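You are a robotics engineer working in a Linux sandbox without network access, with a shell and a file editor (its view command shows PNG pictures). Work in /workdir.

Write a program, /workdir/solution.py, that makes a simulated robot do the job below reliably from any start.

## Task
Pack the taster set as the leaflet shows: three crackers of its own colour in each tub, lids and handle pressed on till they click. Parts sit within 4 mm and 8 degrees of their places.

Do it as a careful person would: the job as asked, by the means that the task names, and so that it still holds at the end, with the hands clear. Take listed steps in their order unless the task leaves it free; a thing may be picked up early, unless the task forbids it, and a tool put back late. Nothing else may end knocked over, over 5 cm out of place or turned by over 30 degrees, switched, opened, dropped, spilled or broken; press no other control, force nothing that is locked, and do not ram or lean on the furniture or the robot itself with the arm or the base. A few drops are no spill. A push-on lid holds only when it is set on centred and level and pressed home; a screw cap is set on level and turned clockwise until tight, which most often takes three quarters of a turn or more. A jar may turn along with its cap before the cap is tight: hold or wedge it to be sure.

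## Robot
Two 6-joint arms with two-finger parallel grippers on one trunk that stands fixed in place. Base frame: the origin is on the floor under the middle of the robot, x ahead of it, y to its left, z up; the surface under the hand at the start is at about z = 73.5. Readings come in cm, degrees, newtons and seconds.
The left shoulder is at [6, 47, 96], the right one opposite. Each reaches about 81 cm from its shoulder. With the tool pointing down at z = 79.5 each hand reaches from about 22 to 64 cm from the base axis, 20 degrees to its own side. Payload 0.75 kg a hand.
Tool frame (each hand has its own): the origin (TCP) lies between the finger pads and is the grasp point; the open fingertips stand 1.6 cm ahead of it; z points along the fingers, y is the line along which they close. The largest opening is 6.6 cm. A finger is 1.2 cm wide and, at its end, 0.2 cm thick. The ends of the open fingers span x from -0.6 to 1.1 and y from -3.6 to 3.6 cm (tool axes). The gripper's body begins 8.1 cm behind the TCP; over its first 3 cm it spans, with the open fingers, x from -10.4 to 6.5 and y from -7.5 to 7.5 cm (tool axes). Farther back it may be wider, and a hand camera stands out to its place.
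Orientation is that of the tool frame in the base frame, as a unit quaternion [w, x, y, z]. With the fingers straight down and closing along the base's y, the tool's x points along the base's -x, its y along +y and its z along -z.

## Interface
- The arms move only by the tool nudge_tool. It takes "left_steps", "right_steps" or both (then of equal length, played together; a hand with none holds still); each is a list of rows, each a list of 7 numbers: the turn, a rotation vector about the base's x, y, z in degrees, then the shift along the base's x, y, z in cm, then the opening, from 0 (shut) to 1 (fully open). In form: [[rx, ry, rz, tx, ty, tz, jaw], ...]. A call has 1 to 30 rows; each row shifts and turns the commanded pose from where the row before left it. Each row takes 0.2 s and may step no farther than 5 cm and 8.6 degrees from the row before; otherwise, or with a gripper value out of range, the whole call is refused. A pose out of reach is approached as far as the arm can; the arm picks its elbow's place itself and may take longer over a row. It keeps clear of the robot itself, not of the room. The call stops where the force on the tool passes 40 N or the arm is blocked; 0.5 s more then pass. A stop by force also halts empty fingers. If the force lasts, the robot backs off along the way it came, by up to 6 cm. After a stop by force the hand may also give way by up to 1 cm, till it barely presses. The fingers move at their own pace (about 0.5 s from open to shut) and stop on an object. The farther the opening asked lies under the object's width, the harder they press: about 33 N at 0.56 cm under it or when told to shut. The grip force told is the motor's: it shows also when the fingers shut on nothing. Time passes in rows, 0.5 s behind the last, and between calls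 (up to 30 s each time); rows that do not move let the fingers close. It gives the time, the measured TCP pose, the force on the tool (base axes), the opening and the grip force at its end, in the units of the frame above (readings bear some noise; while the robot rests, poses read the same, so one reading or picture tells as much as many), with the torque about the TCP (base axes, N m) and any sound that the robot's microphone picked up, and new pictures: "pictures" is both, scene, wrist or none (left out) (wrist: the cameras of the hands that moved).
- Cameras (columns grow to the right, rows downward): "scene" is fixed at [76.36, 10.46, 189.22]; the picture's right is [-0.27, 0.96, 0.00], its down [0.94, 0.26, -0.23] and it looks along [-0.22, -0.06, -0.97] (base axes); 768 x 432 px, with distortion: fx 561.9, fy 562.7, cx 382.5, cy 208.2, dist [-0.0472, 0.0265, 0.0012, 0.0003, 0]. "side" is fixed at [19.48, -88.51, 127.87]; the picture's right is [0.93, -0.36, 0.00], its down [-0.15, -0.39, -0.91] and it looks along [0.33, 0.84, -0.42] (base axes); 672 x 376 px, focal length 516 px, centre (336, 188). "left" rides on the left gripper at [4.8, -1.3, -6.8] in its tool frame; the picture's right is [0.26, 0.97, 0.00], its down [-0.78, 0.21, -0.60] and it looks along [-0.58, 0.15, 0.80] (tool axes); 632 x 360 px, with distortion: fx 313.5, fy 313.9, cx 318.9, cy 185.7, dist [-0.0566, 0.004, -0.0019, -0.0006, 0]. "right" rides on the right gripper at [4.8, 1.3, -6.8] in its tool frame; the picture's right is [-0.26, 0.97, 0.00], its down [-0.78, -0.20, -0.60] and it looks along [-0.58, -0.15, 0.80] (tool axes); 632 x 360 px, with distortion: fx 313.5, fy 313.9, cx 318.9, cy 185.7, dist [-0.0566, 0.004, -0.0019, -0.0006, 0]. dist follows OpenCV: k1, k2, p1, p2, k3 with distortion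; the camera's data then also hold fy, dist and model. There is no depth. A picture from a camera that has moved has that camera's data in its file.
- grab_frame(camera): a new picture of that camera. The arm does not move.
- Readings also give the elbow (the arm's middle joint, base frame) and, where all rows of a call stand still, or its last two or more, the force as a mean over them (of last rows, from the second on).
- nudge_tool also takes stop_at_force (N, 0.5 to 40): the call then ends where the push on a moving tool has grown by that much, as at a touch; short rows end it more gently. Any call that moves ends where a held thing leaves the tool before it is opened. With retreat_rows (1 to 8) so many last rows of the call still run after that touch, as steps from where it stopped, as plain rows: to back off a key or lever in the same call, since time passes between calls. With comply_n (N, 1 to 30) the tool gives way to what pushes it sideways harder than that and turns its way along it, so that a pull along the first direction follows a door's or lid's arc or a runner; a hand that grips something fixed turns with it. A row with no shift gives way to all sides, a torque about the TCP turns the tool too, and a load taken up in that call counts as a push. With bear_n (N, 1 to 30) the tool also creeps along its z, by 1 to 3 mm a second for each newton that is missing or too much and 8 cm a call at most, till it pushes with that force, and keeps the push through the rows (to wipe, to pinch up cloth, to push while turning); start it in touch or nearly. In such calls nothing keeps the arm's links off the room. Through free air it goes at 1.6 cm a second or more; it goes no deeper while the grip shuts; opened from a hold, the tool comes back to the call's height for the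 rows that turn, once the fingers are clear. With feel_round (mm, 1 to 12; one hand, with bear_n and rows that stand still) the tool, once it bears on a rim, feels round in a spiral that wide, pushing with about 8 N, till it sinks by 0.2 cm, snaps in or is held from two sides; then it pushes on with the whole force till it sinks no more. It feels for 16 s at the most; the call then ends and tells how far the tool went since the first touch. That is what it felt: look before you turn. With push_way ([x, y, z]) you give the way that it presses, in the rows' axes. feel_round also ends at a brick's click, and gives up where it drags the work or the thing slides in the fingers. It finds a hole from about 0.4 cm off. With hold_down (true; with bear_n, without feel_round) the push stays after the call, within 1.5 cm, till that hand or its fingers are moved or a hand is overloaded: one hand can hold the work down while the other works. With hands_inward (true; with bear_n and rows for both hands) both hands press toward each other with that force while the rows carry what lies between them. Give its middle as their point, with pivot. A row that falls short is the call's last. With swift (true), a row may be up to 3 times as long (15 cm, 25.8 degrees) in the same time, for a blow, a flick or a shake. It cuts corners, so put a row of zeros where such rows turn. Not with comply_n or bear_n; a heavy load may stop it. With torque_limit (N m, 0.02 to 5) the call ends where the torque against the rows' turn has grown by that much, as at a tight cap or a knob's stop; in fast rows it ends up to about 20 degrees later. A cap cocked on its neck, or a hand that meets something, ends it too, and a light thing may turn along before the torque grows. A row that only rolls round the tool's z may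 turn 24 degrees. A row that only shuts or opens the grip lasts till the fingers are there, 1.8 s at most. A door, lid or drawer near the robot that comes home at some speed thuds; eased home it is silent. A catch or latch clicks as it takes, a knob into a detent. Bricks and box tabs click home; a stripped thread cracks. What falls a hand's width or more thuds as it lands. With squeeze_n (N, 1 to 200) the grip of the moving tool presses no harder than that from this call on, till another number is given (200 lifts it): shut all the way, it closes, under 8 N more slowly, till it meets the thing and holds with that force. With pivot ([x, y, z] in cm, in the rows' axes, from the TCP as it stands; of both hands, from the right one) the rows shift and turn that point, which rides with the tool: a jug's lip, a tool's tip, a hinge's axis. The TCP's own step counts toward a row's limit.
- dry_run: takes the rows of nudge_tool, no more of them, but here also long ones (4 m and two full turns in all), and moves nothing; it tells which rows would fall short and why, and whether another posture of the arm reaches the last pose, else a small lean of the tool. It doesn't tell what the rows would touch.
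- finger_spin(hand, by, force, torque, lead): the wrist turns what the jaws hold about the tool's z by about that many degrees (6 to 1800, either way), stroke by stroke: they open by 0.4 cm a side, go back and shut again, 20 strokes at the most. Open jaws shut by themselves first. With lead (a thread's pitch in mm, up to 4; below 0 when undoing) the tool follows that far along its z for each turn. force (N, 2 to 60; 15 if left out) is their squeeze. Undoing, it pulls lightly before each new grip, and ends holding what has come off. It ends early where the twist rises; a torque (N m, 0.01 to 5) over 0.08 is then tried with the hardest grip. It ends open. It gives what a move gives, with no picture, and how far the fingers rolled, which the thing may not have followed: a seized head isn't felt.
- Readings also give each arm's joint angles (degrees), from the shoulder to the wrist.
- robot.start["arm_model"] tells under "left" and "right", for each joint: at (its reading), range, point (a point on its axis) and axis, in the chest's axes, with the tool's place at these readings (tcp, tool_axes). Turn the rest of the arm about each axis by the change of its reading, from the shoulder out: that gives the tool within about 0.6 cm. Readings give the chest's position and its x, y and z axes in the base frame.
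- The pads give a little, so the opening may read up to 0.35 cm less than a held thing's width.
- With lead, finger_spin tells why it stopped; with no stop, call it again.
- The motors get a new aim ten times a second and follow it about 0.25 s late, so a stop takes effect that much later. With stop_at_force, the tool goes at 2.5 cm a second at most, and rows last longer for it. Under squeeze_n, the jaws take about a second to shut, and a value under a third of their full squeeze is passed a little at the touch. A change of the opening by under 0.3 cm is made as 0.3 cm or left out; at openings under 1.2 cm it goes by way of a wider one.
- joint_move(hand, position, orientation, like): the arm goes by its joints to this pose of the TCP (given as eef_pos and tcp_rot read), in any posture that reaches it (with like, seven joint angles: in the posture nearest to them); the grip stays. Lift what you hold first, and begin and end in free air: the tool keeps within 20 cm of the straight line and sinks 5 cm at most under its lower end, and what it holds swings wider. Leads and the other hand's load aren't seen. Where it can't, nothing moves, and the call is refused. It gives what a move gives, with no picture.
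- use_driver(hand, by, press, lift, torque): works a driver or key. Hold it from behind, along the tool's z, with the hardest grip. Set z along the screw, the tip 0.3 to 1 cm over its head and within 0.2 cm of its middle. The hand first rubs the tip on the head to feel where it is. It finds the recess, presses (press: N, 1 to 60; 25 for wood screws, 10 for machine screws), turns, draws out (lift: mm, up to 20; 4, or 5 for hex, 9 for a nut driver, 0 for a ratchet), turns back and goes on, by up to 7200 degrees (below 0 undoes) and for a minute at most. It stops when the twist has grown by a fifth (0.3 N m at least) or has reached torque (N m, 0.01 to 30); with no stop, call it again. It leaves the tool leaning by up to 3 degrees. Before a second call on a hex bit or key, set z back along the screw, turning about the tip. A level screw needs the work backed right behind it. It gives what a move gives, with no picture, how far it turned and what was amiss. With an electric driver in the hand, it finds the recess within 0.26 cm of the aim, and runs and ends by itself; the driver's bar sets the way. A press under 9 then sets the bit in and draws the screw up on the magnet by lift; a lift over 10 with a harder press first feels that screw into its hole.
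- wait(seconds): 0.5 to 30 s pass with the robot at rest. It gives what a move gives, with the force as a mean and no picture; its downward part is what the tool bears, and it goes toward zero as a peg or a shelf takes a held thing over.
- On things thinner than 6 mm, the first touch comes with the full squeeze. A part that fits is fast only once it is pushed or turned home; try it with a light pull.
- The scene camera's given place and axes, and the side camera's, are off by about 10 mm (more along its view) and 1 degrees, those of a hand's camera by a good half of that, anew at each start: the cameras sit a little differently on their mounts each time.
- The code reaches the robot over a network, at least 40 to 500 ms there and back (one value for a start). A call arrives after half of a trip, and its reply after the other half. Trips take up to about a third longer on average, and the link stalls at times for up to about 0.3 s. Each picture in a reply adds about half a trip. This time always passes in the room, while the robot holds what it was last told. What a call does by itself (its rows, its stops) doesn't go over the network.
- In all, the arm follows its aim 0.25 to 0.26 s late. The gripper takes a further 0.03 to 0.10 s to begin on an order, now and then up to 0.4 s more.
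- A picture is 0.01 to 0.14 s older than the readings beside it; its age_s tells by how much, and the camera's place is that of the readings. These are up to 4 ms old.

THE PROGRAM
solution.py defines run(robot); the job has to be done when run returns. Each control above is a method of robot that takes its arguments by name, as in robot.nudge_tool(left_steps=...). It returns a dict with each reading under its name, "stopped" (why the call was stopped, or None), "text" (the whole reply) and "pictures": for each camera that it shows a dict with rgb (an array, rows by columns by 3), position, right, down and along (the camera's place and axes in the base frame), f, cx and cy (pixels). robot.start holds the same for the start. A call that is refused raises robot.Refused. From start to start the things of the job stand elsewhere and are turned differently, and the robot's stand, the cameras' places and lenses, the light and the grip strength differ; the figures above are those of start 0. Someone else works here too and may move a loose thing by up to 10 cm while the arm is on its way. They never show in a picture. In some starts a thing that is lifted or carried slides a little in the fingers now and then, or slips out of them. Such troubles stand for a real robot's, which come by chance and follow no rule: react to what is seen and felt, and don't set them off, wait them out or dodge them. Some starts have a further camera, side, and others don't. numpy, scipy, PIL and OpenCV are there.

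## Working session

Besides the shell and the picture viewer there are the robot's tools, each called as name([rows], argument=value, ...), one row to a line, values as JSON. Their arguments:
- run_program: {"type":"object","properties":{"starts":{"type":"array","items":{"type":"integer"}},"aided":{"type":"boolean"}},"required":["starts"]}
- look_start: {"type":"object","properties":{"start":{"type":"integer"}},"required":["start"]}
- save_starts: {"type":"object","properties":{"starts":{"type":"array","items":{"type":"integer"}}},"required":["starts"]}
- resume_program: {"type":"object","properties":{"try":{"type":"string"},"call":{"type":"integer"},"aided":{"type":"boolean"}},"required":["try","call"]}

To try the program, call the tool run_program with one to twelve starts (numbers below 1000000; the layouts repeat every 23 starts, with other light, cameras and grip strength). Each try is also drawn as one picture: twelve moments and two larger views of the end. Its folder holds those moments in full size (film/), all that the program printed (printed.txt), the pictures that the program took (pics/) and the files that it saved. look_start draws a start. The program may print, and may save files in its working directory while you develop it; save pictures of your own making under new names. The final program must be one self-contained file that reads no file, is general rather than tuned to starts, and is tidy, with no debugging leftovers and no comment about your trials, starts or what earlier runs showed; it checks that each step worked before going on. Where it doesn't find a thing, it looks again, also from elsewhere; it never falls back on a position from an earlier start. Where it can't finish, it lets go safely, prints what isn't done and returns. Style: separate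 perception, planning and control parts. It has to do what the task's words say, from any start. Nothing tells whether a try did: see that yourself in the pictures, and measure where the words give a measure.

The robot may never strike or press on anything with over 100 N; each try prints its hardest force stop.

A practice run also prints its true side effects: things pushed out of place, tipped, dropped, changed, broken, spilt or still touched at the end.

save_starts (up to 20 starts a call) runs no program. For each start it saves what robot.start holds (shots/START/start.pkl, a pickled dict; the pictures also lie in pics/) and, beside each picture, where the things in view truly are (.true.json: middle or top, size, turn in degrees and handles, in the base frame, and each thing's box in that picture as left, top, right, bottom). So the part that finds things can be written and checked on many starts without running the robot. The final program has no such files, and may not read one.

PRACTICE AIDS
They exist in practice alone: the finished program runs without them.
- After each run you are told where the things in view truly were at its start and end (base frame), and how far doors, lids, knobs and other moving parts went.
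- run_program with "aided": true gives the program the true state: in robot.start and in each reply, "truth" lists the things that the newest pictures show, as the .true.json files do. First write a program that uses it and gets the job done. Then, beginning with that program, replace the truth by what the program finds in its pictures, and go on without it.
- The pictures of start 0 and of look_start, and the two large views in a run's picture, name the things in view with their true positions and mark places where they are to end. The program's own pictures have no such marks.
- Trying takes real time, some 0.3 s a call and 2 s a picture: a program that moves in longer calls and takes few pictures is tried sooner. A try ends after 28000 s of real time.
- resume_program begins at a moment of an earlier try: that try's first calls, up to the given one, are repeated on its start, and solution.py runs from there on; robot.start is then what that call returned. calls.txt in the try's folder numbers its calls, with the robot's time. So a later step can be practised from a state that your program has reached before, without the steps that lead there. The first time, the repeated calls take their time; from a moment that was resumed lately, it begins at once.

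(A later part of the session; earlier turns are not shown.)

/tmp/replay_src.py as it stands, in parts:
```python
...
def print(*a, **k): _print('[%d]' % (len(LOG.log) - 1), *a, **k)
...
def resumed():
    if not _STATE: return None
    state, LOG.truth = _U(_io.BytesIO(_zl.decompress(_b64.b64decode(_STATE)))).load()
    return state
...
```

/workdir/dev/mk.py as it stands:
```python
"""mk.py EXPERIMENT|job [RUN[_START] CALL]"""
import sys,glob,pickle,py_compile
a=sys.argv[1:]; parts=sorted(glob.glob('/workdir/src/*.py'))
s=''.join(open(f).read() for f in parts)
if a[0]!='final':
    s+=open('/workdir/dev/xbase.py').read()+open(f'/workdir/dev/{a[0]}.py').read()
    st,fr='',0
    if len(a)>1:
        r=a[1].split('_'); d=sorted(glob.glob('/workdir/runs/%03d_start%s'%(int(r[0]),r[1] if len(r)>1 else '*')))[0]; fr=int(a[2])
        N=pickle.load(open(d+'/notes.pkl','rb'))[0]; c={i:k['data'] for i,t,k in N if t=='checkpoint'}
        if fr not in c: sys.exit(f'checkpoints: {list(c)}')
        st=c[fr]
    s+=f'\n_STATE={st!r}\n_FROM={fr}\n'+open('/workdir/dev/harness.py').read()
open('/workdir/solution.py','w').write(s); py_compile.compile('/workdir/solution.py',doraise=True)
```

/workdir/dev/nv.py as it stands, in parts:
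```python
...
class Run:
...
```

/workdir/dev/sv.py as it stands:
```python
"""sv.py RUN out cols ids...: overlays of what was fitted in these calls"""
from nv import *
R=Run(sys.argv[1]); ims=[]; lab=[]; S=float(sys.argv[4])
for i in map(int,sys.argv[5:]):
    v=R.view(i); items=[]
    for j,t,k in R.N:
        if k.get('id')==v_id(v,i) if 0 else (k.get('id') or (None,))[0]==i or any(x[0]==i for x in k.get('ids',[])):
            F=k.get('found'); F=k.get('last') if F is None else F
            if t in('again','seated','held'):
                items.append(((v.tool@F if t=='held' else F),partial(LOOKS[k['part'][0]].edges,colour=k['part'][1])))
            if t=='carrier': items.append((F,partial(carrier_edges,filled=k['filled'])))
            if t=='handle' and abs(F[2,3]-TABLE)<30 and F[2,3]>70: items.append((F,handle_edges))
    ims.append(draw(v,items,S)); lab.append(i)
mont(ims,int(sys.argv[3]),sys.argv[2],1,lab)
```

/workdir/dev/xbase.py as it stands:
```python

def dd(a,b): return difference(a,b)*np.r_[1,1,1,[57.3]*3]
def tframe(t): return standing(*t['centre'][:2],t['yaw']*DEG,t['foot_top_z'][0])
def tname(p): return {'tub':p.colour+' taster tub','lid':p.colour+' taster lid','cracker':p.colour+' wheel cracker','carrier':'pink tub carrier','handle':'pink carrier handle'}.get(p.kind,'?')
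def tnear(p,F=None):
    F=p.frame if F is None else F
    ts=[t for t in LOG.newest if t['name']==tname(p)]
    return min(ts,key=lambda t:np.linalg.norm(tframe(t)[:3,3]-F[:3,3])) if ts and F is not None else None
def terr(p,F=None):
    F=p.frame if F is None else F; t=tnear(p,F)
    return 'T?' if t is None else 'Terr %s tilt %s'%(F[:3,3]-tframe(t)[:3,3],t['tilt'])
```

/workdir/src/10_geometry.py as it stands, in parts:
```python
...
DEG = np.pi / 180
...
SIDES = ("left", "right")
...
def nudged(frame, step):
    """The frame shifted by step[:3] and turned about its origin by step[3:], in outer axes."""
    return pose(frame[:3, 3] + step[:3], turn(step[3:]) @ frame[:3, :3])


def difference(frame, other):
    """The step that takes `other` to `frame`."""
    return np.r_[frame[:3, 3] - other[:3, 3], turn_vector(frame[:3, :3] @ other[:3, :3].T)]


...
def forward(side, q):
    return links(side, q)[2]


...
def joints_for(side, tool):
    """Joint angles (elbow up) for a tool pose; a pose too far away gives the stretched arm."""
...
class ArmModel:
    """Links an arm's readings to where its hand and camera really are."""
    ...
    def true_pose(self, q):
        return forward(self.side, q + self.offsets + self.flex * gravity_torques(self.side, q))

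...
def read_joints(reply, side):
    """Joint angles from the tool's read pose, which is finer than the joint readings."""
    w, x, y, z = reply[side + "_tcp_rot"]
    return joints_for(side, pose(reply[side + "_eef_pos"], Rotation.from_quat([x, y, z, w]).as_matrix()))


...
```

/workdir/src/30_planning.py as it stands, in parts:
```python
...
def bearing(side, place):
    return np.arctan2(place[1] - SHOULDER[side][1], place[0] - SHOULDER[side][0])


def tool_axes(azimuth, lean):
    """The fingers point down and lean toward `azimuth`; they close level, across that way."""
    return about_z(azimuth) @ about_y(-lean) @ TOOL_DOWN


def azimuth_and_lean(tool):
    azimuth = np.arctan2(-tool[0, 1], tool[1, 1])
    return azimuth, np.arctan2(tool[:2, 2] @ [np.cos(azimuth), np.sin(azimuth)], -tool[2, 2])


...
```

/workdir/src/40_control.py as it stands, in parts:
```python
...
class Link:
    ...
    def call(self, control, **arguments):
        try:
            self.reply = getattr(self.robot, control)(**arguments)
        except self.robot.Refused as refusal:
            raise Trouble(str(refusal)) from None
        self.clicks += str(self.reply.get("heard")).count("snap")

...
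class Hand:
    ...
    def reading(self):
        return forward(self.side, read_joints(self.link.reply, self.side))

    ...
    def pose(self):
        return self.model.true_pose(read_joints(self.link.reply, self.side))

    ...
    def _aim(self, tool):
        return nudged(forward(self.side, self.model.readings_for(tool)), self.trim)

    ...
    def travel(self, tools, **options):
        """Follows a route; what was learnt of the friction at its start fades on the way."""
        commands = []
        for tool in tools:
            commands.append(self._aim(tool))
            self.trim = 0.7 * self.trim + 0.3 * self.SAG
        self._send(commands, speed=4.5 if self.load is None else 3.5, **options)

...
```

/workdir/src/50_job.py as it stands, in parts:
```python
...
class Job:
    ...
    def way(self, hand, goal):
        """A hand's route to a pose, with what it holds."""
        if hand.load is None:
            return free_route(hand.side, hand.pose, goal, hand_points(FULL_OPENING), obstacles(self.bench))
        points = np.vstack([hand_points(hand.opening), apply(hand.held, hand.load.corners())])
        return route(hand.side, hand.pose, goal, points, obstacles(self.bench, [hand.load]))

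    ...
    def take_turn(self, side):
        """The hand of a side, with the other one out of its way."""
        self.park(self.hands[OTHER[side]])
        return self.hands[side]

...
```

```bash
cd /workdir; cat > dev/tr.py <<'E'
"""tr.py RUN side a b: trace of calls"""
from nv import *
R=Run(sys.argv[1]); side=sys.argv[2]; a,b=map(int,sys.argv[3:5])
k=[k for i,t,k in R.N if t=='view' and k['id'][1]==side and i<=max(b,30)][-1]; m=ArmModel(side); m.offsets,m.flex,m.mount=k['offsets'],k['flex'],k['mount']
for i in range(a,b+1):
    n,kk,r=R.L[i]
    if 'refused' in r: print(i,r); continue
    T=m.true_pose(read_joints(r,side)); rows=np.array(kk.get(side+'_steps',np.zeros((0,7))))
    print(i,'t%.1f'%r['clock'],'rows',len(rows),rows[:,:6].sum(0),'P',T[:3,3],'az/lean',np.array(azimuth_and_lean(T))/DEG,'F',r[side+'_force'],'w',r[side+'_gripper_width'],r[side+'_grasp_force'],r['stopped'] or '',r.get('heard') or '','PIC'*bool(r['pictures']))
E
cd dev; python tr.py 22_2 left 82 89; python tr.py 22_3 left 69 77;  python tr.py 22_5 left 84 97; python tr.py 22_7 left 238 248; python tr.py 22_7 right 406 416; python sv.py 22_2 /tmp/m.png 2 1.2 83 89;  python sv.py 22_3 /tmp/m2.png 2 1.2 70 77
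```

```text
82 t181.3 rows 2 [0. 0. 0. 0. 0. 0.] P [45.02  5.78 80.04] az/lean [-46.34   7.25] F [-3.1, 2.1, 4.5] w 4.7 9.7   
83 t184.6 rows 13 [  0.2    0.47 -19.13 -12.85  -4.06   9.54] P [32.27  1.73 88.84] az/lean [-65.34   5.51] F [6.3, -10.6, 0.9] w 4.7 10.0   PIC
84 t185.9 rows 3 [ 1.41 -0.05  0.01 -2.99 -5.36 -5.16] P [28.95 -3.59 84.37] az/lean [-65.86   5.6 ] F [-5.7, 10.2, 0.2] w 4.66 8.7   
85 t187.5 rows 5 [ 0.02 -0.03  0.1   0.02  0.01 -1.7 ] P [29.16 -3.7  82.99] az/lean [-65.33   5.81] F [2.2, -2.7, 3.5] w 4.64 9.7   
86 t189.1 rows 5 [-0.52 -0.03 -0.04  0.11 -0.15 -0.1 ] P [29.27 -3.94 82.91] az/lean [-65.43   6.04] F [1.0, -2.6, 4.0] w 4.64 9.8   
87 t190.9 rows 5 [ 0.03 -0.05  0.14  0.02  0.01 -2.45] P [29.42 -4.33 81.24] az/lean [-65.71   7.22] F [1.9, -5.0, 9.0] w 4.63 10.2   
88 t191.9 rows 1 [0. 0. 0. 0. 0. 0.] P [29.25 -4.   80.45] az/lean [-65.64   6.3 ] F [0.6, -2.3, 4.1] w 6.01 0.1   
89 t193.3 rows 4 [ 0.2   0.12 -0.36 -0.11  0.06  6.21] P [28.98 -3.26 84.37] az/lean [-65.22   3.47] F [0.1, 0.4, -6.5] w 6.03 0.1   PIC
69 t185.8 rows 2 [0. 0. 0. 0. 0. 0.] P [48.95  1.53 79.89] az/lean [-46.23  19.36] F [-5.6, 6.0, 2.0] w 4.7 9.5   
70 t189.5 rows 14 [  6.74   4.37 -28.14 -16.33   7.04   9.57] P [32.74  8.65 89.8 ] az/lean [-74.64  11.04] F [3.3, -4.3, 2.2] w 4.7 9.9   PIC
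71 t191.8 rows 3 [-4.24 -1.71  0.3  -4.08 -4.93 -5.2 ] P [28.34  3.7  84.77] az/lean [-74.7   16.06] F [-0.2, 0.8, 3.4] w 4.66 9.8   
72 t193.7 rows 5 [ 0.02 -0.03  0.06  0.02  0.01 -1.7 ] P [28.45  3.56 83.22] az/lean [-74.89  16.  ] F [1.1, -2.9, 4.7] w 4.66 9.2   
73 t195.5 rows 5 [-0.73 -0.24  0.21  0.12 -0.12 -0.37] P [28.55  3.33 82.78] az/lean [-74.73  16.84] F [0.7, -1.2, 3.8] w 4.66 9.7   
74 t197.4 rows 5 [0.   0.   0.   0.01 0.07 0.04] P [28.55  3.52 82.91] az/lean [-74.57  16.93] F [2.2, -1.9, 3.2] w 4.66 10.0   
75 t199.3 rows 5 [ 0.03 -0.05  0.08  0.02  0.02 -2.46] P [28.67  2.93 81.24] az/lean [-74.99  18.21] F [0.2, -2.4, 9.8] w 4.66 9.0   
76 t201.8 rows 1 [0. 0. 0. 0. 0. 0.] P [28.66  2.87 81.2 ] az/lean [-74.98  18.55] F [-2.8, 3.6, -0.5] w 6.03 0.1   
77 t203.5 rows 4 [ 0.31  0.25 -0.31 -0.12 -0.01  6.33] P [28.2   4.15 84.97] az/lean [-74.49  15.02] F [-0.3, -0.2, -8.3] w 6.03 0.1   PIC
84 t183.5 rows 2 [0. 0. 0. 0. 0. 0.] P [47.39 14.05 79.95] az/lean [-38.31   7.38] F [-2.1, 0.0, 3.8] w 4.66 10.4   
85 t187.1 rows 15 [  0.36   0.36 -28.02 -15.85 -13.93   9.46] P [31.71  0.27 88.87] az/lean [-66.22   5.78] F [5.6, -10.9, 1.5] w 4.66 10.0   PIC
86 t188.2 rows 2 [ 1.74  0.73 -0.03 -3.67 -4.55 -5.17] P [28.19 -3.7  84.09] az/lean [-66.42   4.59] F [-7.8, 16.2, -0.8] w 4.64 8.9   
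87 t189.7 rows 5 [ 0.01 -0.01  0.03  0.    0.01 -1.71] P [28.38 -4.17 82.76] az/lean [-66.59   4.94] F [1.2, -4.3, 4.0] w 4.62 9.6   
88 t191.3 rows 5 [-0.54 -0.29  0.31  0.16 -0.21 -0.07] P [28.67 -4.48 82.8 ] az/lean [-66.08   5.77] F [1.6, -2.4, 4.1] w 4.62 9.8   
89 t192.9 rows 5 [ 0.    0.    0.   -0.08  0.07 -0.07] P [28.58 -4.27 82.52] az/lean [-65.93   5.36] F [3.1, -6.3, 2.4] w 4.62 9.1   
90 t194.4 rows 5 [ 0.    0.    0.   -0.02 -0.08  0.1 ] P [28.53 -4.45 82.79] az/lean [-65.99   5.78] F [2.0, -3.2, 4.2] w 4.62 9.4   
91 t196.0 rows 5 [ 0.    0.    0.   -0.    0.05 -0.06] P [28.45 -4.23 82.44] az/lean [-65.93   5.36] F [3.2, -5.8, 3.6] w 4.62 10.0   
92 t197.6 rows 5 [ 0.    0.    0.    0.1  -0.18  0.25] P [28.61 -4.59 82.98] az/lean [-65.98   5.78] F [1.5, -3.6, 4.9] w 4.62 9.8   
93 t199.2 rows 5 [ 0.    0.    0.   -0.08  0.23 -0.29] P [28.45 -4.24 82.3 ] az/lean [-65.92   5.4 ] F [2.8, -6.3, 3.1] w 4.62 9.1   
94 t202.2 rows 12 [ 0.47  0.31 13.34 13.43  4.69  0.23] P [41.46  0.84 82.14] az/lean [-52.61   3.73] F [-12.3, 16.3, 2.4] w 4.62 10.0   
95 t203.7 rows 5 [ 0.01 -0.    0.03 -0.    0.01 -2.01] P [41.75  0.44 80.72] az/lean [-52.54   4.75] F [2.4, -2.5, 4.2] w 4.62 9.5   
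96 t205.1 rows 4 [ 0.01 -0.    0.02 -0.    0.01 -1.2 ] P [41.78  0.41 79.51] az/lean [-52.56   4.65] F [1.6, -2.0, 3.9] w 4.62 10.1   
97 t206.1 rows 1 [0. 0. 0. 0. 0. 0.] P [41.78  0.42 79.38] az/lean [-52.55   4.5 ] F [-3.4, 3.7, 3.3] w 6.6 0.1   
238 t488.3 rows 2 [0. 0. 0. 0. 0. 0.] P [63.01 42.2  75.93] az/lean [-4.75  7.85] F [-5.4, -0.2, 4.2] w 2.71 3.8   
239 t493.7 rows 23 [  0.43   0.62 -52.86 -30.95 -30.26   9.54] P [32.81 11.98 85.29] az/lean [-57.58   6.64] F [3.5, -5.4, 0.3] w 2.71 4.1   PIC
240 t495.1 rows 2 [ 0.18 -0.03  0.06 -3.76 -1.51 -0.5 ] P [29.2  10.68 84.26] az/lean [-57.92   6.13] F [7.4, -11.4, -4.0] w 2.71 3.8   
241 t496.8 rows 5 [ 0.04 -0.06  0.1   0.03  0.01 -1.56] P [29.29 10.55 83.94] az/lean [-57.78   7.62] F [1.2, -2.0, 4.3] w 2.71 3.7   
242 t498.7 rows 5 [ 0.    0.    0.   -0.21 -0.19 -0.29] P [28.94 10.43 83.64] az/lean [-57.65   7.53] F [0.6, -0.8, 4.2] w 2.71 4.4   
243 t500.4 rows 5 [ 0.    0.    0.    0.08 -0.04  0.01] P [28.91 10.28 83.54] az/lean [-57.65   7.54] F [1.2, -2.1, 4.1] w 2.71 3.3   
244 t502.2 rows 5 [0.   0.   0.   0.1  0.05 0.07] P [28.99 10.23 83.56] az/lean [-57.79   7.49] F [0.7, -2.2, 4.6] w 2.71 3.9   
245 t503.9 rows 5 [0.   0.   0.   0.06 0.08 0.05] P [29.03 10.24 83.82] az/lean [-57.94   7.64] F [1.2, -1.9, 3.6] w 2.71 4.2   
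246 t505.7 rows 5 [ 0.    0.    0.    0.03  0.08 -0.1 ] P [29.28 10.52 83.58] az/lean [-57.95   7.46] F [2.1, -2.4, 4.5] w 2.71 4.6   
247 t507.4 rows 5 [-0.46 -0.18  0.09 -0.2  -0.14  0.07] P [29.18 10.27 83.75] az/lean [-57.79   7.78] F [1.3, -1.6, 5.3] w 2.71 4.2   
248 t510.3 rows 10 [ 0.45  0.26  8.68 10.33 -1.23 -4.96] P [39.    9.09 78.77] az/lean [-49.28   7.51] F [0.6, -0.9, 3.7] w 2.71 4.3   
406 t819.6 rows 2 [0. 0. 0. 0. 0. 0.] P [ 56.09 -45.97  75.51] az/lean [1.16 4.41] F [-4.4, -0.5, 3.1] w 5.65 12.3   
407 t825.0 rows 23 [ -0.03   0.89  64.2  -22.25  47.1   11.34] P [32.92  0.9  86.37] az/lean [65.22  3.27] F [-9.0, -16.8, -0.8] w 5.65 12.3   PIC
408 t826.3 rows 2 [-0.64 -0.36  0.   -4.47  1.98 -1.11] P [28.57  3.05 85.46] az/lean [65.68  2.91] F [-4.6, -11.5, 0.2] w 5.65 12.9   
409 t828.1 rows 5 [ 0.    0.    0.02 -0.   -0.   -1.65] P [28.68  3.14 84.2 ] az/lean [65.67  3.32] F [2.3, 3.6, 4.1] w 5.65 13.2   
410 t829.8 rows 5 [ 0.46 -0.49 -0.26  0.3   0.26 -0.28] P [29.01  3.57 83.68] az/lean [65.5   4.04] F [1.0, 3.6, 4.8] w 5.65 12.6   
411 t831.6 rows 5 [ 0.    0.    0.   -0.03 -0.11  0.15] P [29.06  3.35 83.49] az/lean [65.24  3.63] F [3.5, 6.8, 2.9] w 5.65 12.3   
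412 t833.3 rows 5 [ 0.    0.    0.   -0.05  0.03  0.26] P [29.01  3.26 83.71] az/lean [65.24  3.47] F [2.8, 5.3, 2.7] w 5.65 11.6   
413 t835.1 rows 5 [ 0.28 -0.06  0.1  -0.02  0.08  0.13] P [29.04  3.31 84.01] az/lean [65.25  3.79] F [2.2, 6.7, 3.2] w 5.65 12.3   
414 t836.9 rows 5 [ 0.    0.    0.   -0.04  0.05 -0.05] P [29.12  3.48 84.18] az/lean [65.25  4.05] F [1.5, 3.9, 4.2] w 5.64 12.0   
415 t838.6 rows 5 [ 0.    0.    0.   -0.09 -0.05 -0.15] P [29.1   3.47 84.08] az/lean [65.24  4.14] F [1.2, 2.3, 4.4] w 5.64 12.6   
416 t839.8 rows 0 [0. 0. 0. 0. 0. 0.] P [29.09  3.46 84.04] az/lean [65.24  4.05] F [1.5, 2.9, 4.8] w 5.64 12.7   
```

View /tmp/m.png

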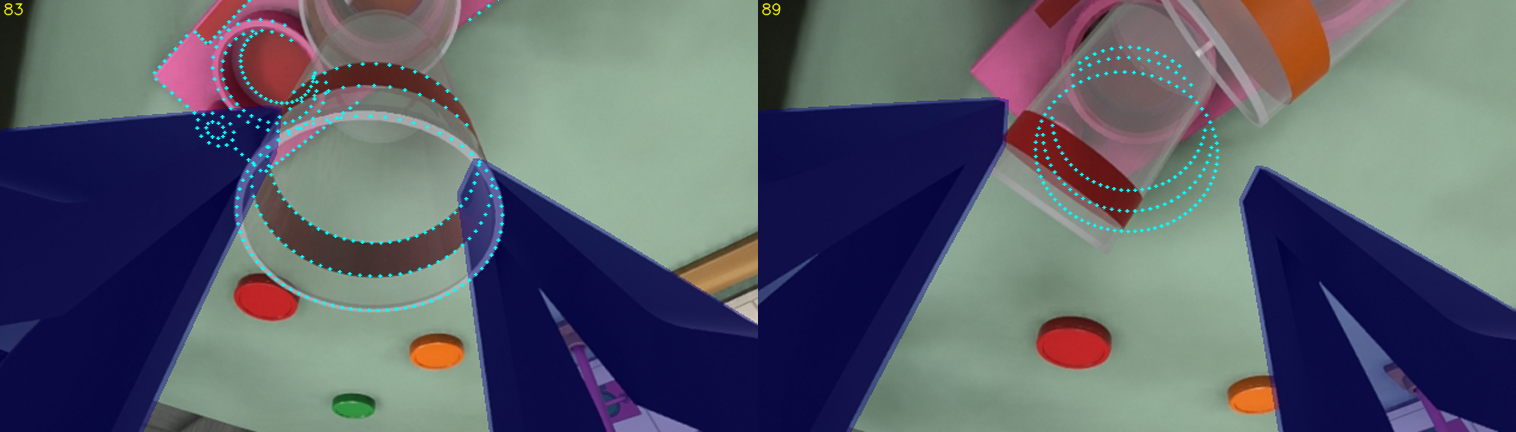

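```bash
cd /workdir; cat > dev/fr2.py <<'E'
from nv import *
def cmds(R):
    C={'left':None,'right':None}; out=[]
    for i,(n,k,r) in enumerate(R.L):
        if 'refused' in r or not r: continue
        if n=='joint_move':
            w,x,y,z=k['orientation']; C[k['hand']]=pose(k['position'],Rotation.from_quat([x,y,z,w]).as_matrix())
        if n=='nudge_tool':
            for s in SIDES:
                if s+'_steps' in k and C[s] is not None:
                    Q=[joints_for(s,C[s])]
                    for row in k[s+'_steps']:
                        C[s]=nudged(C[s],np.r_[row[3:6],np.array(row[:3])*DEG]); Q.append(joints_for(s,C[s]))
                    if r['stopped']: C[s]=None; continue
                    out.append((i,s,np.array(Q),read_joints(r,s),r))
    return out
if __name__=='__main__':
    R=Run(sys.argv[1]); a,b=map(int,sys.argv[2:4])
    for i,s,Q,q,r in cmds(R):
        if a<=i<=b:
            print(i,s,len(Q)-1,'net',(Q[-1]-Q[0])/DEG,'last2',(Q[-1]-Q[max(-4,-len(Q))])/DEG,'err',(q-Q[-1])/DEG,r[s+'_gripper_width'])
E
cd dev; python fr2.py 22_7 225 248;  python fr2.py 22_7 404 416; cat fric.py
```

```text
225 left 5 net [ 0.34  0.8  -0.88 -0.31  0.65  0.44] last2 [ 0.    1.7   1.81 -0.04 -3.51  0.1 ] err [-0.22  0.57 -0.11  0.42  0.4  -0.24] 2.9
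226 left 5 net [ 0.04 -0.   -0.05 -0.01  0.05  0.04] last2 [ 0.    1.7   1.82 -0.04 -3.51  0.1 ] err [-0.26  0.55  0.22  0.53  0.15 -0.32] 2.9
227 left 5 net [ 0.02  0.04 -0.28  0.    0.24  0.01] last2 [ 0.    1.68  1.84 -0.04 -3.52  0.1 ] err [-0.2   0.56 -0.02  0.52  0.37 -0.26] 2.9
228 left 3 net [-0.    0.76  0.58  0.02 -1.34 -0.04] last2 [-0.    0.76  0.58  0.02 -1.34 -0.04] err [-0.13  0.63 -0.01  0.48  0.29 -0.12] 2.9
229 left 1 net [0. 0. 0. 0. 0. 0.] last2 [0. 0. 0. 0. 0. 0.] err [-0.04  0.74 -0.11  0.02  0.04  0.31] 3.29
230 left 2 net [ 0.   -2.12 -2.02  0.05  4.14 -0.12] last2 [ 0.   -2.12 -2.02  0.05  4.14 -0.12] err [-0.07  2.04  1.34  0.13 -0.58  0.33] 3.3
231 left 2 net [ 0.   -0.63 -0.82 -0.11  1.45  0.26] last2 [ 0.   -0.63 -0.82 -0.11  1.45  0.26] err [-0.05  1.97  1.48  0.16 -0.71 -0.08] 6.6
232 left 24 net [ 61.41   2.14   8.58  -1.31 -11.42   0.81] last2 [ 5.85  0.11  0.62 -0.16 -1.06  0.11] err [ 0.12  0.73 -0.04  0.23  0.4   0.01] 6.6
233 left 5 net [-0.13  6.26 -7.37  0.02  1.13 -0.14] last2 [ 0.    2.25  0.75 -0.09 -2.99  0.17] err [0.06 0.72 0.03 0.14 0.09 0.07] 4.21
234 left 5 net [-0.06 -0.22  0.05 -0.18 -0.66  0.01] last2 [ 0.    2.23  0.78 -0.1  -3.01  0.19] err [ 0.13  0.53 -0.04  0.21  0.5   0.11] 4.21
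235 left 1 net [0. 0. 0. 0. 0. 0.] last2 [0. 0. 0. 0. 0. 0.] err [ 0.13  0.55 -0.04  0.21  0.48  0.11] 4.21
236 left 3 net [-0.03  2.23  0.18 -0.   -2.4  -0.02] last2 [-0.03  2.23  0.18 -0.   -2.4  -0.02] err [ 0.13  0.77 -0.34  0.3   0.45  0.05] 4.21
237 left 1 net [0. 0. 0. 0. 0. 0.] last2 [0. 0. 0. 0. 0. 0.] err [ 0.09  0.92 -0.28  0.3   0.35  0.01] 2.71
238 left 2 net [0. 0. 0. 0. 0. 0.] last2 [0. 0. 0. 0. 0. 0.] err [ 0.09  0.92 -0.28  0.3   0.35  0.01] 2.71
239 left 23 net [-47.37 -32.06  38.5   -0.81  -5.46   6.26] last2 [ 0.    0.81  0.53 -0.02 -1.34  0.03] err [ 0.04  1.45 -0.49  0.11  0.25 -0.26] 2.71
240 left 2 net [-5.56 -0.91  2.6   1.24 -1.84 -6.29] last2 [-5.56 -0.91  2.6   1.24 -1.84 -6.29] err [ 0.4   2.14 -0.37 -0.17  0.06  0.59] 2.71
241 left 5 net [-0.    1.68  0.84  0.01 -2.53 -0.02] last2 [ 0.    2.64  1.45 -0.17 -4.08  0.25] err [ 0.36  0.33 -0.11 -0.03  0.12  0.33] 2.71
242 left 5 net [-0.39  0.4   0.03  0.07 -0.44 -0.42] last2 [ 0.    2.67  1.4  -0.17 -4.06  0.24] err [ 0.27  0.2   0.14 -0.08  0.1   0.12] 2.71
243 left 5 net [ 0.07  0.11 -0.2  -0.01  0.1   0.08] last2 [ 0.    2.66  1.4  -0.17 -4.06  0.24] err [ 0.05  0.37  0.1  -0.04 -0.05 -0.12] 2.71
244 left 5 net [ 0.16 -0.06 -0.06 -0.03  0.12  0.17] last2 [ 0.    2.65  1.41 -0.17 -4.06  0.25] err [-0.1   0.55 -0.1   0.13  0.02 -0.23] 2.71
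245 left 5 net [ 0.13 -0.12  0.07 -0.03  0.05  0.14] last2 [ 0.    2.65  1.42 -0.17 -4.07  0.25] err [-0.15  0.32 -0.18  0.07  0.18 -0.09] 2.71
246 left 5 net [ 0.09  0.04  0.17 -0.03 -0.21  0.12] last2 [ 0.    2.67  1.4  -0.17 -4.07  0.25] err [ 0.26  0.48 -0.13  0.04  0.14  0.34] 2.71
247 left 5 net [-0.31 -0.28  0.37 -0.07 -0.59 -0.34] last2 [ 0.    2.67  1.41 -0.18 -4.08  0.26] err [ 0.3   0.65 -0.71  0.06  0.72  0.28] 2.71
248 left 10 net [  9.14  16.56 -18.55   0.06   2.5    0.34] last2 [ 0.89  6.09 -0.61  0.04 -5.45 -0.02] err [-0.13  0.19  0.2   0.29  0.08 -0.02] 2.71
404 right 3 net [ 0.    2.3   0.1  -0.01 -2.4   0.01] last2 [ 0.    2.3   0.1  -0.01 -2.4   0.01] err [-0.08  0.17  0.17 -0.04  0.43  0.26] 6.6
405 right 1 net [0. 0. 0. 0. 0. 0.] last2 [0. 0. 0. 0. 0. 0.] err [-0.1   0.24  0.39 -0.18  0.04 -0.11] 5.65
406 right 2 net [0. 0. 0. 0. 0. 0.] last2 [0. 0. 0. 0. 0. 0.] err [-0.13  0.28  0.27 -0.02  0.22 -0.25] 5.65
407 right 23 net [ 58.92   0.42 -24.92   0.55  25.26  -5.66] last2 [ 5.91  0.66 -3.43  0.05  2.77 -0.51] err [ 0.23 -0.39  2.29  0.05 -0.74  0.41] 5.65
408 right 2 net [ 5.38  0.27  1.67 -0.89 -1.49  5.61] last2 [ 5.38  0.27  1.67 -0.89 -1.49  5.61] err [ 0.13  0.09  1.    0.3  -0.07 -0.22] 5.65
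409 right 5 net [ 0.    1.1   1.22 -0.01 -2.32  0.02] last2 [ 0.    1.61  1.94 -0.02 -3.55  0.06] err [ 0.07 -0.18  0.75  0.29  0.05 -0.26] 5.65
410 right 5 net [-0.07  0.54 -0.44 -0.29 -0.71  0.28] last2 [ 0.    1.63  1.89 -0.02 -3.52  0.08] err [ 0.15  0.33  0.3   0.18 -0.11 -0.25] 5.65
411 right 5 net [-0.02 -0.36  0.38  0.   -0.02 -0.02] last2 [ 0.    1.62  1.91 -0.02 -3.53  0.08] err [ 0.03  0.72  0.2   0.19  0.01 -0.11] 5.65
412 right 5 net [ 0.06 -0.16 -0.21 -0.    0.37  0.05] last2 [ 0.    1.59  1.97 -0.02 -3.56  0.08] err [-0.01  0.61  0.48  0.16 -0.   -0.14] 5.65
413 right 5 net [ 0.03 -0.16  0.07  0.07 -0.19 -0.09] last2 [ 0.    1.58  1.99 -0.02 -3.57  0.07] err [-0.06  0.44  0.47  0.15  0.14 -0.1 ] 5.65
414 right 5 net [ 0.06  0.11 -0.11 -0.    0.    0.06] last2 [ 0.    1.58  1.99 -0.02 -3.57  0.08] err [-0.12  0.45  0.03  0.12  0.32 -0.15] 5.64
415 right 5 net [ 0.06 -0.09  0.48 -0.01 -0.38  0.07] last2 [ 0.    1.61  1.94 -0.02 -3.55  0.08] err [-0.15  0.5  -0.17  0.05  0.37 -0.16] 5.64
416 left 2 net [ 0.   -0.19 -5.58  0.01  5.76 -0.3 ] last2 [ 0.   -0.19 -5.58  0.01  5.76 -0.3 ] err [-0.23  0.66  0.41  0.04  0.19 -0.18] 6.6
import sys; sys.path.insert(0,'/workdir/dev')
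from kin import *; from base import *
from scipy.optimize import least_squares
exec(open('/workdir/dev/errfit.py').read().split("for run in")[0].split("D=pickle")[1].split("\n",1)[1])
for run in ('005_start15','005_start19'):
  L=pickle.load(open(f'runs/{run}/log.pkl','rb'))
  for h in('right','left'):
    def f(x,show=False):
        p=np.array(L[0][2][h+'_eef_pos'])+x[:3]; R=rv(x[3:6])@q2R(L[0][2][h+'_tcp_rot']); rows=[]
        for j,(t,k,r) in enumerate(L[:48]):
            if h+'_steps' not in k: continue
            qs=[]
            for s in k[h+'_steps']:
                qs.append((p,R)); p=p+s[3:6]; R=rv(s[:3])@R
            qc=ik(h,p,R); tp=np.array(r[h+'_eef_pos']); q=ik(h,tp,q2R(r[h+'_tcp_rot'])); ql=ik(h,*qs[-1])
            if ql is None or qc is None: rows.append(np.zeros(6)); continue
            v=np.degrees(qc-ql); e=np.degrees(qc-q)
            rows.append(e-x[6:12]*np.tanh(v/.3)-x[12:18]*grav(h,q))
            ax,pt,*_=frames(h,q); tau=(np.cross(tp-pt,r[h+'_force'])*ax).sum(1)/100+ax@r[h+'_wrist_torque']
            if show: print(j,e,rows[-1],v.round(1),tau)
        return np.r_[np.concatenate(rows),x*.01]
    r=least_squares(f,np.zeros(18),loss='soft_l1',f_scale=.2); x=r.x
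    print(run,h,x[:6],'fric',x[6:12],'sag',x[12:],'rms',r.fun[:-18].reshape(-1,6).std(0),np.degrees(Rot.from_matrix(DOWN@q2R(L[0][2][h+'_tcp_rot']).T).as_rotvec()))
    if run.endswith('15') and h=='left': f(x,1)
```

```bash
cd /workdir; cat > dev/x12.py <<'E'

def run(robot):
    job=resumed(); job.link.reply=robot.start
    rng=np.random.default_rng(0)
    for side in SIDES:
        h=job.take_turn(side); P=(29,3,88); T=pose(P,tool_axes(bearing(side,P),6*DEG))
        h.travel(job.way(h,T)); q0=joints_for(side,h._aim(T))
        def go(dqs,tag,**k):
            rows=[]
            for dq in dqs:
                c=forward(side,q0+np.array(dq)*DEG); st=difference(c,h.command); h.command=c; rows.append([*(st[3:]/DEG),*st[:3],1.0])
            job.link.call('nudge_tool',**{side+'_steps':rows},**k)
            e=(read_joints(job.link.reply,side)-q0)/DEG-dqs[-1]; print(side,tag,'err',e,'pos',h.reading[:3,3]-h.command[:3,3])
        V=np.array([0,-2.65,-1.4,0,4.05,0]); W=np.array([1.2,-3,-2.6,1.5,4,1.5])
        for tag,D,sh in(('A',V,(1,1,.6,.25,0)),('B',W,(1,1,.6,.25,0)),('C',W,(1,1,.7,.45,.3,.2,.12,.06,0))):
            for i in range(6):
                o=rng.normal(0,.1,6); go([o+D*s for s in sh],tag)
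        for k in range(1,7): go([o-np.sign(W)*.1*k],'creep')
        for k in range(2): go([o-np.sign(W)*.6],'still')
        for k in range(1,12): go([o-np.sign(W)*(.6-.2*k)],'back')
E
python dev/mk.py x12 22_7 24 || python dev/mk.py x12 22_7 25; grep -n CHECKPOINT runs/022_start7/printed.txt | head -3
```

```text
14:[24] CHECKPOINT ready
36:[61] CHECKPOINT green tub
47:[75] CHECKPOINT orange tub
```

resume_program(try="022_start7", call=24, aided=true)

```text
start 7: the program ran to its end; ended at 186 s after 78 calls; force stops 0; side effects: none; picture: runs/023_start7/film.png
truly, at the start (base frame, cm): pink tub carrier middle [58.0, -0.4, 74.7], turned -90.0 degrees; green taster tub middle [38.3, -26.1, 77.1], turned -18.0 degrees; green wheel cracker middle [51.1, 41.7, 74.7], turned -162.0 degrees; green wheel cracker middle [50.7, 28.8, 74.7], turned 111.0 degrees; green wheel cracker middle [63.3, 41.4, 74.7], turned -117.0 degrees; orange taster tub middle [57.6, -19.1, 77.1], turned 8.0 degrees; orange wheel cracker middle [46.0, 31.5, 74.7], turned -126.0 degrees; orange wheel cracker middle [58.6, 43.9, 74.7], turned 57.0 degrees; orange wheel cracker middle [58.2, 31.4, 74.7], turned 41.0 degrees; red taster tub middle [44.8, -1.9, 77.1], turned -71.0 degrees; red wheel cracker middle [53.4, 46.3, 74.7], turned 54.0 degrees; red wheel cracker middle [53.4, 34.2, 74.7], turned -44.0 degrees; red wheel cracker middle [60.5, 36.3, 74.7], turned 143.0 degrees; green taster lid middle [38.0, -15.1, 74.1], turned 120.0 degrees; orange taster lid middle [55.6, -46.6, 74.1], turned 37.0 degrees; red taster lid middle [58.7, -29.3, 74.1], turned 137.0 degrees
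truly, at the end (base frame, cm): pink tub carrier middle [58.0, -0.4, 74.7], turned -90.0 degrees; green taster tub middle [38.3, -26.1, 77.1], turned -18.0 degrees; green wheel cracker middle [51.1, 41.7, 74.7], turned -162.0 degrees; green wheel cracker middle [50.7, 28.8, 74.7], turned 111.0 degrees; green wheel cracker middle [63.3, 41.4, 74.7], turned -117.0 degrees; orange taster tub middle [57.6, -19.1, 77.1], turned 8.0 degrees; orange wheel cracker middle [46.0, 31.5, 74.7], turned -126.0 degrees; orange wheel cracker middle [58.6, 43.9, 74.7], turned 57.0 degrees; orange wheel cracker middle [58.2, 31.4, 74.7], turned 41.0 degrees; red taster tub middle [44.8, -1.9, 77.1], turned -71.0 degrees; red wheel cracker middle [53.4, 46.3, 74.7], turned 54.0 degrees; red wheel cracker middle [53.4, 34.2, 74.7], turned -44.0 degrees; red wheel cracker middle [60.5, 36.3, 74.7], turned 143.0 degrees; green taster lid middle [38.0, -15.1, 74.1], turned 120.0 degrees; orange taster lid middle [55.6, -46.6, 74.1], turned 37.0 degrees; red taster lid middle [58.7, -29.3, 74.1], turned 137.0 degrees
] pos [-0.41 -0.17 -0.37]
[72] right B err [ 0.32 -0.02  0.5   0.09  0.08  0.28] pos [-0.41 -0.09 -0.25]
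[73] right B err [0.34 0.43 0.14 0.14 0.17 0.4 ] pos [-0.42 -0.01 -0.49]
[74] right B err [ 0.37  0.44 -0.05  0.09  0.23  0.43] pos [-0.39  0.05 -0.4 ]
[75] right B err [-0.01  0.42  0.23  0.23  0.2  -0.17] pos [-0.16 -0.18 -0.52]
[76] right B err [ 0.23 -0.03  0.49  0.09 -0.08  0.14] pos [-0.31 -0.07 -0.23]
[77] right B err [0.5  0.13 0.36 0.05 0.05 0.87] pos [-0.53  0.02 -0.32]
[78] right C err [ 0.17  0.02  0.69  0.41 -0.16  0.31] pos [-0.38 -0.12 -0.38]
[79] right C err [0.28 0.07 0.28 0.17 0.18 0.4 ] pos [-0.38 -0.05 -0.22]
[80] right C err [ 0.25  0.07  0.78  0.29 -0.13  0.1 ] pos [-0.44 -0.16 -0.48]
[81] right C err [0.35 0.24 0.43 0.25 0.1  0.25] pos [-0.49 -0.07 -0.46]
[82] right C err [0.32 0.33 0.3  0.11 0.19 0.33] pos [-0.41 -0.08 -0.47]
[83] right C err [0.4  0.11 0.35 0.25 0.19 0.6 ] pos [-0.53 -0.03 -0.3 ]
[84] right creep err [0.39 0.36 0.31 0.2  0.27 0.68] pos [-0.52 -0.08 -0.51]
[85] right creep err [ 0.44  0.37  0.12 -0.12  0.37  0.6 ] pos [-0.44 -0.05 -0.42]
[86] right creep err [ 0.53  0.28  0.08 -0.02  0.39  0.68] pos [-0.54  0.02 -0.32]
[87] right creep err [ 0.49  0.13  0.54  0.08 -0.02  0.75] pos [-0.56 -0.03 -0.41]
[88] right creep err [0.39 0.24 0.63 0.11 0.16 0.58] pos [-0.54 -0.18 -0.56]
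[89] right creep err [0.44 0.17 0.48 0.21 0.28 0.62] pos [-0.59 -0.11 -0.41]
[90] right still err [0.43 0.16 0.54 0.21 0.23 0.62] pos [-0.59 -0.12 -0.43]
[91] right still err [0.42 0.15 0.56 0.21 0.21 0.6 ] pos [-0.58 -0.13 -0.44]
[92] right back err [ 0.28  0.4   0.53 -0.05  0.51  0.47] pos [-0.43 -0.34 -0.67]
[93] right back err [ 0.08  0.56  0.72 -0.15  0.3   0.34] pos [-0.24 -0.47 -0.92]
[94] right back err [ 0.09  0.77  0.67 -0.2  -0.04  0.22] pos [-0.2  -0.37 -1.08]
[95] right back err [ 0.09  1.    0.89 -0.33  0.21  0.19] pos [-0.24 -0.59 -1.42]
[96] right back err [ 0.12  1.24  0.69 -0.25  0.18  0.14] pos [-0.26 -0.49 -1.54]
[97] right back err [ 0.15  1.39  0.93 -0.36 -0.08  0.25] pos [-0.27 -0.53 -1.81]
[98] right back err [ 0.23  1.54  0.87 -0.41  0.05  0.44] pos [-0.33 -0.54 -1.93]
[99] right back err [ 0.21  1.76  0.98 -0.33 -0.28  0.35] pos [-0.32 -0.5  -2.19]
[100] right back err [ 0.29  1.62  1.11 -0.4  -0.46  0.4 ] pos [-0.35 -0.45 -2.13]
[101] right back err [ 0.41  1.66  1.56 -0.54 -0.65  0.34] pos [-0.46 -0.55 -2.4 ]
[102] right back err [ 0.22  1.82  1.65 -0.41 -0.66  0.23] pos [-0.36 -0.65 -2.61]
[102] real s 100 cpu 1
```

```bash
cd /workdir; cat runs/023_start7/printed.txt
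```

```text
[27] left A err [ 0.12  0.14  0.05 -0.04  0.48 -0.08] pos [-0.02  0.23 -0.16]
[28] left A err [ 0.    0.23 -0.06  0.1   0.53 -0.05] pos [-0.06  0.18 -0.19]
[29] left A err [-0.06  0.01  0.31  0.06  0.11 -0.12] pos [-0.13  0.17 -0.18]
[30] left A err [-0.32 -0.03  0.53 -0.13 -0.13 -0.08] pos [-0.4   0.07 -0.25]
[31] left A err [-0.18  0.26 -0.06  0.2   0.37  0.06] pos [-0.15  0.08 -0.22]
[32] left A err [ 0.05  0.16  0.23 -0.06  0.04 -0.  ] pos [-0.05  0.15 -0.26]
[33] left B err [ 0.45 -0.06  0.37 -0.12  0.25  0.61] pos [ 0.19  0.41 -0.15]
[34] left B err [ 0.27  0.29 -0.18  0.32  0.25  0.05] pos [ 0.28  0.18 -0.17]
[35] left B err [ 0.28  0.13  0.1  -0.06  0.23  0.29] pos [ 0.13  0.23 -0.17]
[36] left B err [ 0.27  0.11  0.13 -0.1   0.21  0.35] pos [ 0.11  0.23 -0.17]
[37] left B err [ 0.45  0.06  0.01 -0.02  0.53  0.42] pos [ 0.25  0.34 -0.07]
[38] left B err [0.24 0.11 0.1  0.39 0.14 0.33] pos [ 0.23  0.25 -0.16]
[39] left C err [0.12 0.09 0.24 0.14 0.2  0.2 ] pos [ 0.03  0.25 -0.22]
[40] left C err [ 0.17 -0.19  0.64  0.25 -0.1   0.19] pos [ 0.06  0.36 -0.17]
[41] left C err [ 0.08  0.1  -0.    0.3   0.5  -0.02] pos [ 0.05  0.24 -0.11]
[42] left C err [-0.09 -0.18  0.52  0.28  0.05  0.08] pos [-0.12  0.25 -0.12]
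[43] left C err [ 0.13 -0.07  0.26  0.24  0.18  0.23] pos [ 0.08  0.26 -0.09]
[44] left C err [-0.03  0.    0.45  0.41 -0.18  0.17] pos [ 0.    0.21 -0.24]
[45] left creep err [ 0.06  0.19  0.31  0.16 -0.01 -0.1 ] pos [ 0.    0.21 -0.33]
[46] left creep err [-0.04  0.28  0.25  0.15  0.05 -0.21] pos [-0.08  0.18 -0.38]
[47] left creep err [ 0.06  0.23  0.26 -0.04 -0.03 -0.07] pos [-0.04  0.16 -0.33]
[48] left creep err [ 0.11  0.17  0.33  0.11  0.02 -0.03] pos [ 0.02  0.24 -0.32]
[49] left creep err [ 0.24  0.04  0.59  0.13 -0.11  0.15] pos [ 0.09  0.37 -0.34]
[50] left creep err [ 0.21  0.    0.7   0.23 -0.3   0.23] pos [ 0.1   0.37 -0.36]
[51] left still err [ 0.2  -0.01  0.78  0.23 -0.35  0.22] pos [ 0.08  0.38 -0.38]
[52] left still err [ 0.19 -0.01  0.84  0.23 -0.41  0.22] pos [ 0.07  0.39 -0.41]
[53] left back err [-0.03  0.28  0.71  0.1   0.19 -0.06] pos [-0.22  0.44 -0.62]
[54] left back err [-0.22  0.48  0.89 -0.1   0.01 -0.25] pos [-0.45  0.4  -0.88]
[55] left back err [-0.19  0.65  0.96  0.08  0.06 -0.24] pos [-0.42  0.5  -1.07]
[56] left back err [-0.05  0.91  0.95 -0.11  0.18 -0.01] pos [-0.4   0.58 -1.3 ]
[57] left back err [ 0.1   1.13  0.92 -0.27  0.11  0.11] pos [-0.32  0.6  -1.47]
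[58] left back err [-0.1   1.25  0.79 -0.01  0.3  -0.05] pos [-0.41  0.56 -1.52]
[59] left back err [-0.1   1.45  0.94 -0.1  -0.04 -0.09] pos [-0.43  0.53 -1.76]
[60] left back err [-0.22  1.62  0.84  0.04  0.02 -0.21] pos [-0.47  0.48 -1.86]
[61] left back err [-0.09  1.72  0.97 -0.07 -0.21 -0.12] pos [-0.4   0.51 -2.02]
[62] left back err [-0.19  1.64  0.87  0.19 -0.1  -0.17] pos [-0.39  0.48 -1.9 ]
[63] left back err [-0.25  1.76  0.8  -0.08  0.15 -0.2 ] pos [-0.53  0.46 -1.98]
[66] right A err [ 0.34  0.25 -0.05 -0.01  0.55  0.16] pos [-0.38 -0.05 -0.23]
[67] right A err [ 0.23  0.38 -0.2  -0.18  0.46  0.33] pos [-0.19 -0.04 -0.27]
[68] right A err [ 0.19  0.57 -0.55  0.04  0.7   0.33] pos [-0.2   0.02 -0.26]
[69] right A err [ 0.21  0.1   0.17 -0.06  0.56  0.15] pos [-0.29 -0.18 -0.2 ]
[70] right A err [ 0.1   0.01  0.61 -0.23  0.06  0.02] pos [-0.15 -0.27 -0.34]
[71] right A err [ 0.37  0.05  0.61 -0.16  0.11  0.1 ] pos [-0.41 -0.17 -0.37]
[72] right B err [ 0.32 -0.02  0.5   0.09  0.08  0.28] pos [-0.41 -0.09 -0.25]
[73] right B err [0.34 0.43 0.14 0.14 0.17 0.4 ] pos [-0.42 -0.01 -0.49]
[74] right B err [ 0.37  0.44 -0.05  0.09  0.23  0.43] pos [-0.39  0.05 -0.4 ]
[75] right B err [-0.01  0.42  0.23  0.23  0.2  -0.17] pos [-0.16 -0.18 -0.52]
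[76] right B err [ 0.23 -0.03  0.49  0.09 -0.08  0.14] pos [-0.31 -0.07 -0.23]
[77] right B err [0.5  0.13 0.36 0.05 0.05 0.87] pos [-0.53  0.02 -0.32]
[78] right C err [ 0.17  0.02  0.69  0.41 -0.16  0.31] pos [-0.38 -0.12 -0.38]
[79] right C err [0.28 0.07 0.28 0.17 0.18 0.4 ] pos [-0.38 -0.05 -0.22]
[80] right C err [ 0.25  0.07  0.78  0.29 -0.13  0.1 ] pos [-0.44 -0.16 -0.48]
[81] right C err [0.35 0.24 0.43 0.25 0.1  0.25] pos [-0.49 -0.07 -0.46]
[82] right C err [0.32 0.33 0.3  0.11 0.19 0.33] pos [-0.41 -0.08 -0.47]
[83] right C err [0.4  0.11 0.35 0.25 0.19 0.6 ] pos [-0.53 -0.03 -0.3 ]
[84] right creep err [0.39 0.36 0.31 0.2  0.27 0.68] pos [-0.52 -0.08 -0.51]
[85] right creep err [ 0.44  0.37  0.12 -0.12  0.37  0.6 ] pos [-0.44 -0.05 -0.42]
[86] right creep err [ 0.53  0.28  0.08 -0.02  0.39  0.68] pos [-0.54  0.02 -0.32]
[87] right creep err [ 0.49  0.13  0.54  0.08 -0.02  0.75] pos [-0.56 -0.03 -0.41]
[88] right creep err [0.39 0.24 0.63 0.11 0.16 0.58] pos [-0.54 -0.18 -0.56]
[89] right creep err [0.44 0.17 0.48 0.21 0.28 0.62] pos [-0.59 -0.11 -0.41]
[90] right still err [0.43 0.16 0.54 0.21 0.23 0.62] pos [-0.59 -0.12 -0.43]
[91] right still err [0.42 0.15 0.56 0.21 0.21 0.6 ] pos [-0.58 -0.13 -0.44]
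[92] right back err [ 0.28  0.4   0.53 -0.05  0.51  0.47] pos [-0.43 -0.34 -0.67]
[93] right back err [ 0.08  0.56  0.72 -0.15  0.3   0.34] pos [-0.24 -0.47 -0.92]
[94] right back err [ 0.09  0.77  0.67 -0.2  -0.04  0.22] pos [-0.2  -0.37 -1.08]
[95] right back err [ 0.09  1.    0.89 -0.33  0.21  0.19] pos [-0.24 -0.59 -1.42]
[96] right back err [ 0.12  1.24  0.69 -0.25  0.18  0.14] pos [-0.26 -0.49 -1.54]
[97] right back err [ 0.15  1.39  0.93 -0.36 -0.08  0.25] pos [-0.27 -0.53 -1.81]
[98] right back err [ 0.23  1.54  0.87 -0.41  0.05  0.44] pos [-0.33 -0.54 -1.93]
[99] right back err [ 0.21  1.76  0.98 -0.33 -0.28  0.35] pos [-0.32 -0.5  -2.19]
[100] right back err [ 0.29  1.62  1.11 -0.4  -0.46  0.4 ] pos [-0.35 -0.45 -2.13]
[101] right back err [ 0.41  1.66  1.56 -0.54 -0.65  0.34] pos [-0.46 -0.55 -2.4 ]
[102] right back err [ 0.22  1.82  1.65 -0.41 -0.66  0.23] pos [-0.36 -0.65 -2.61]
[102] real s 100 cpu 1
```

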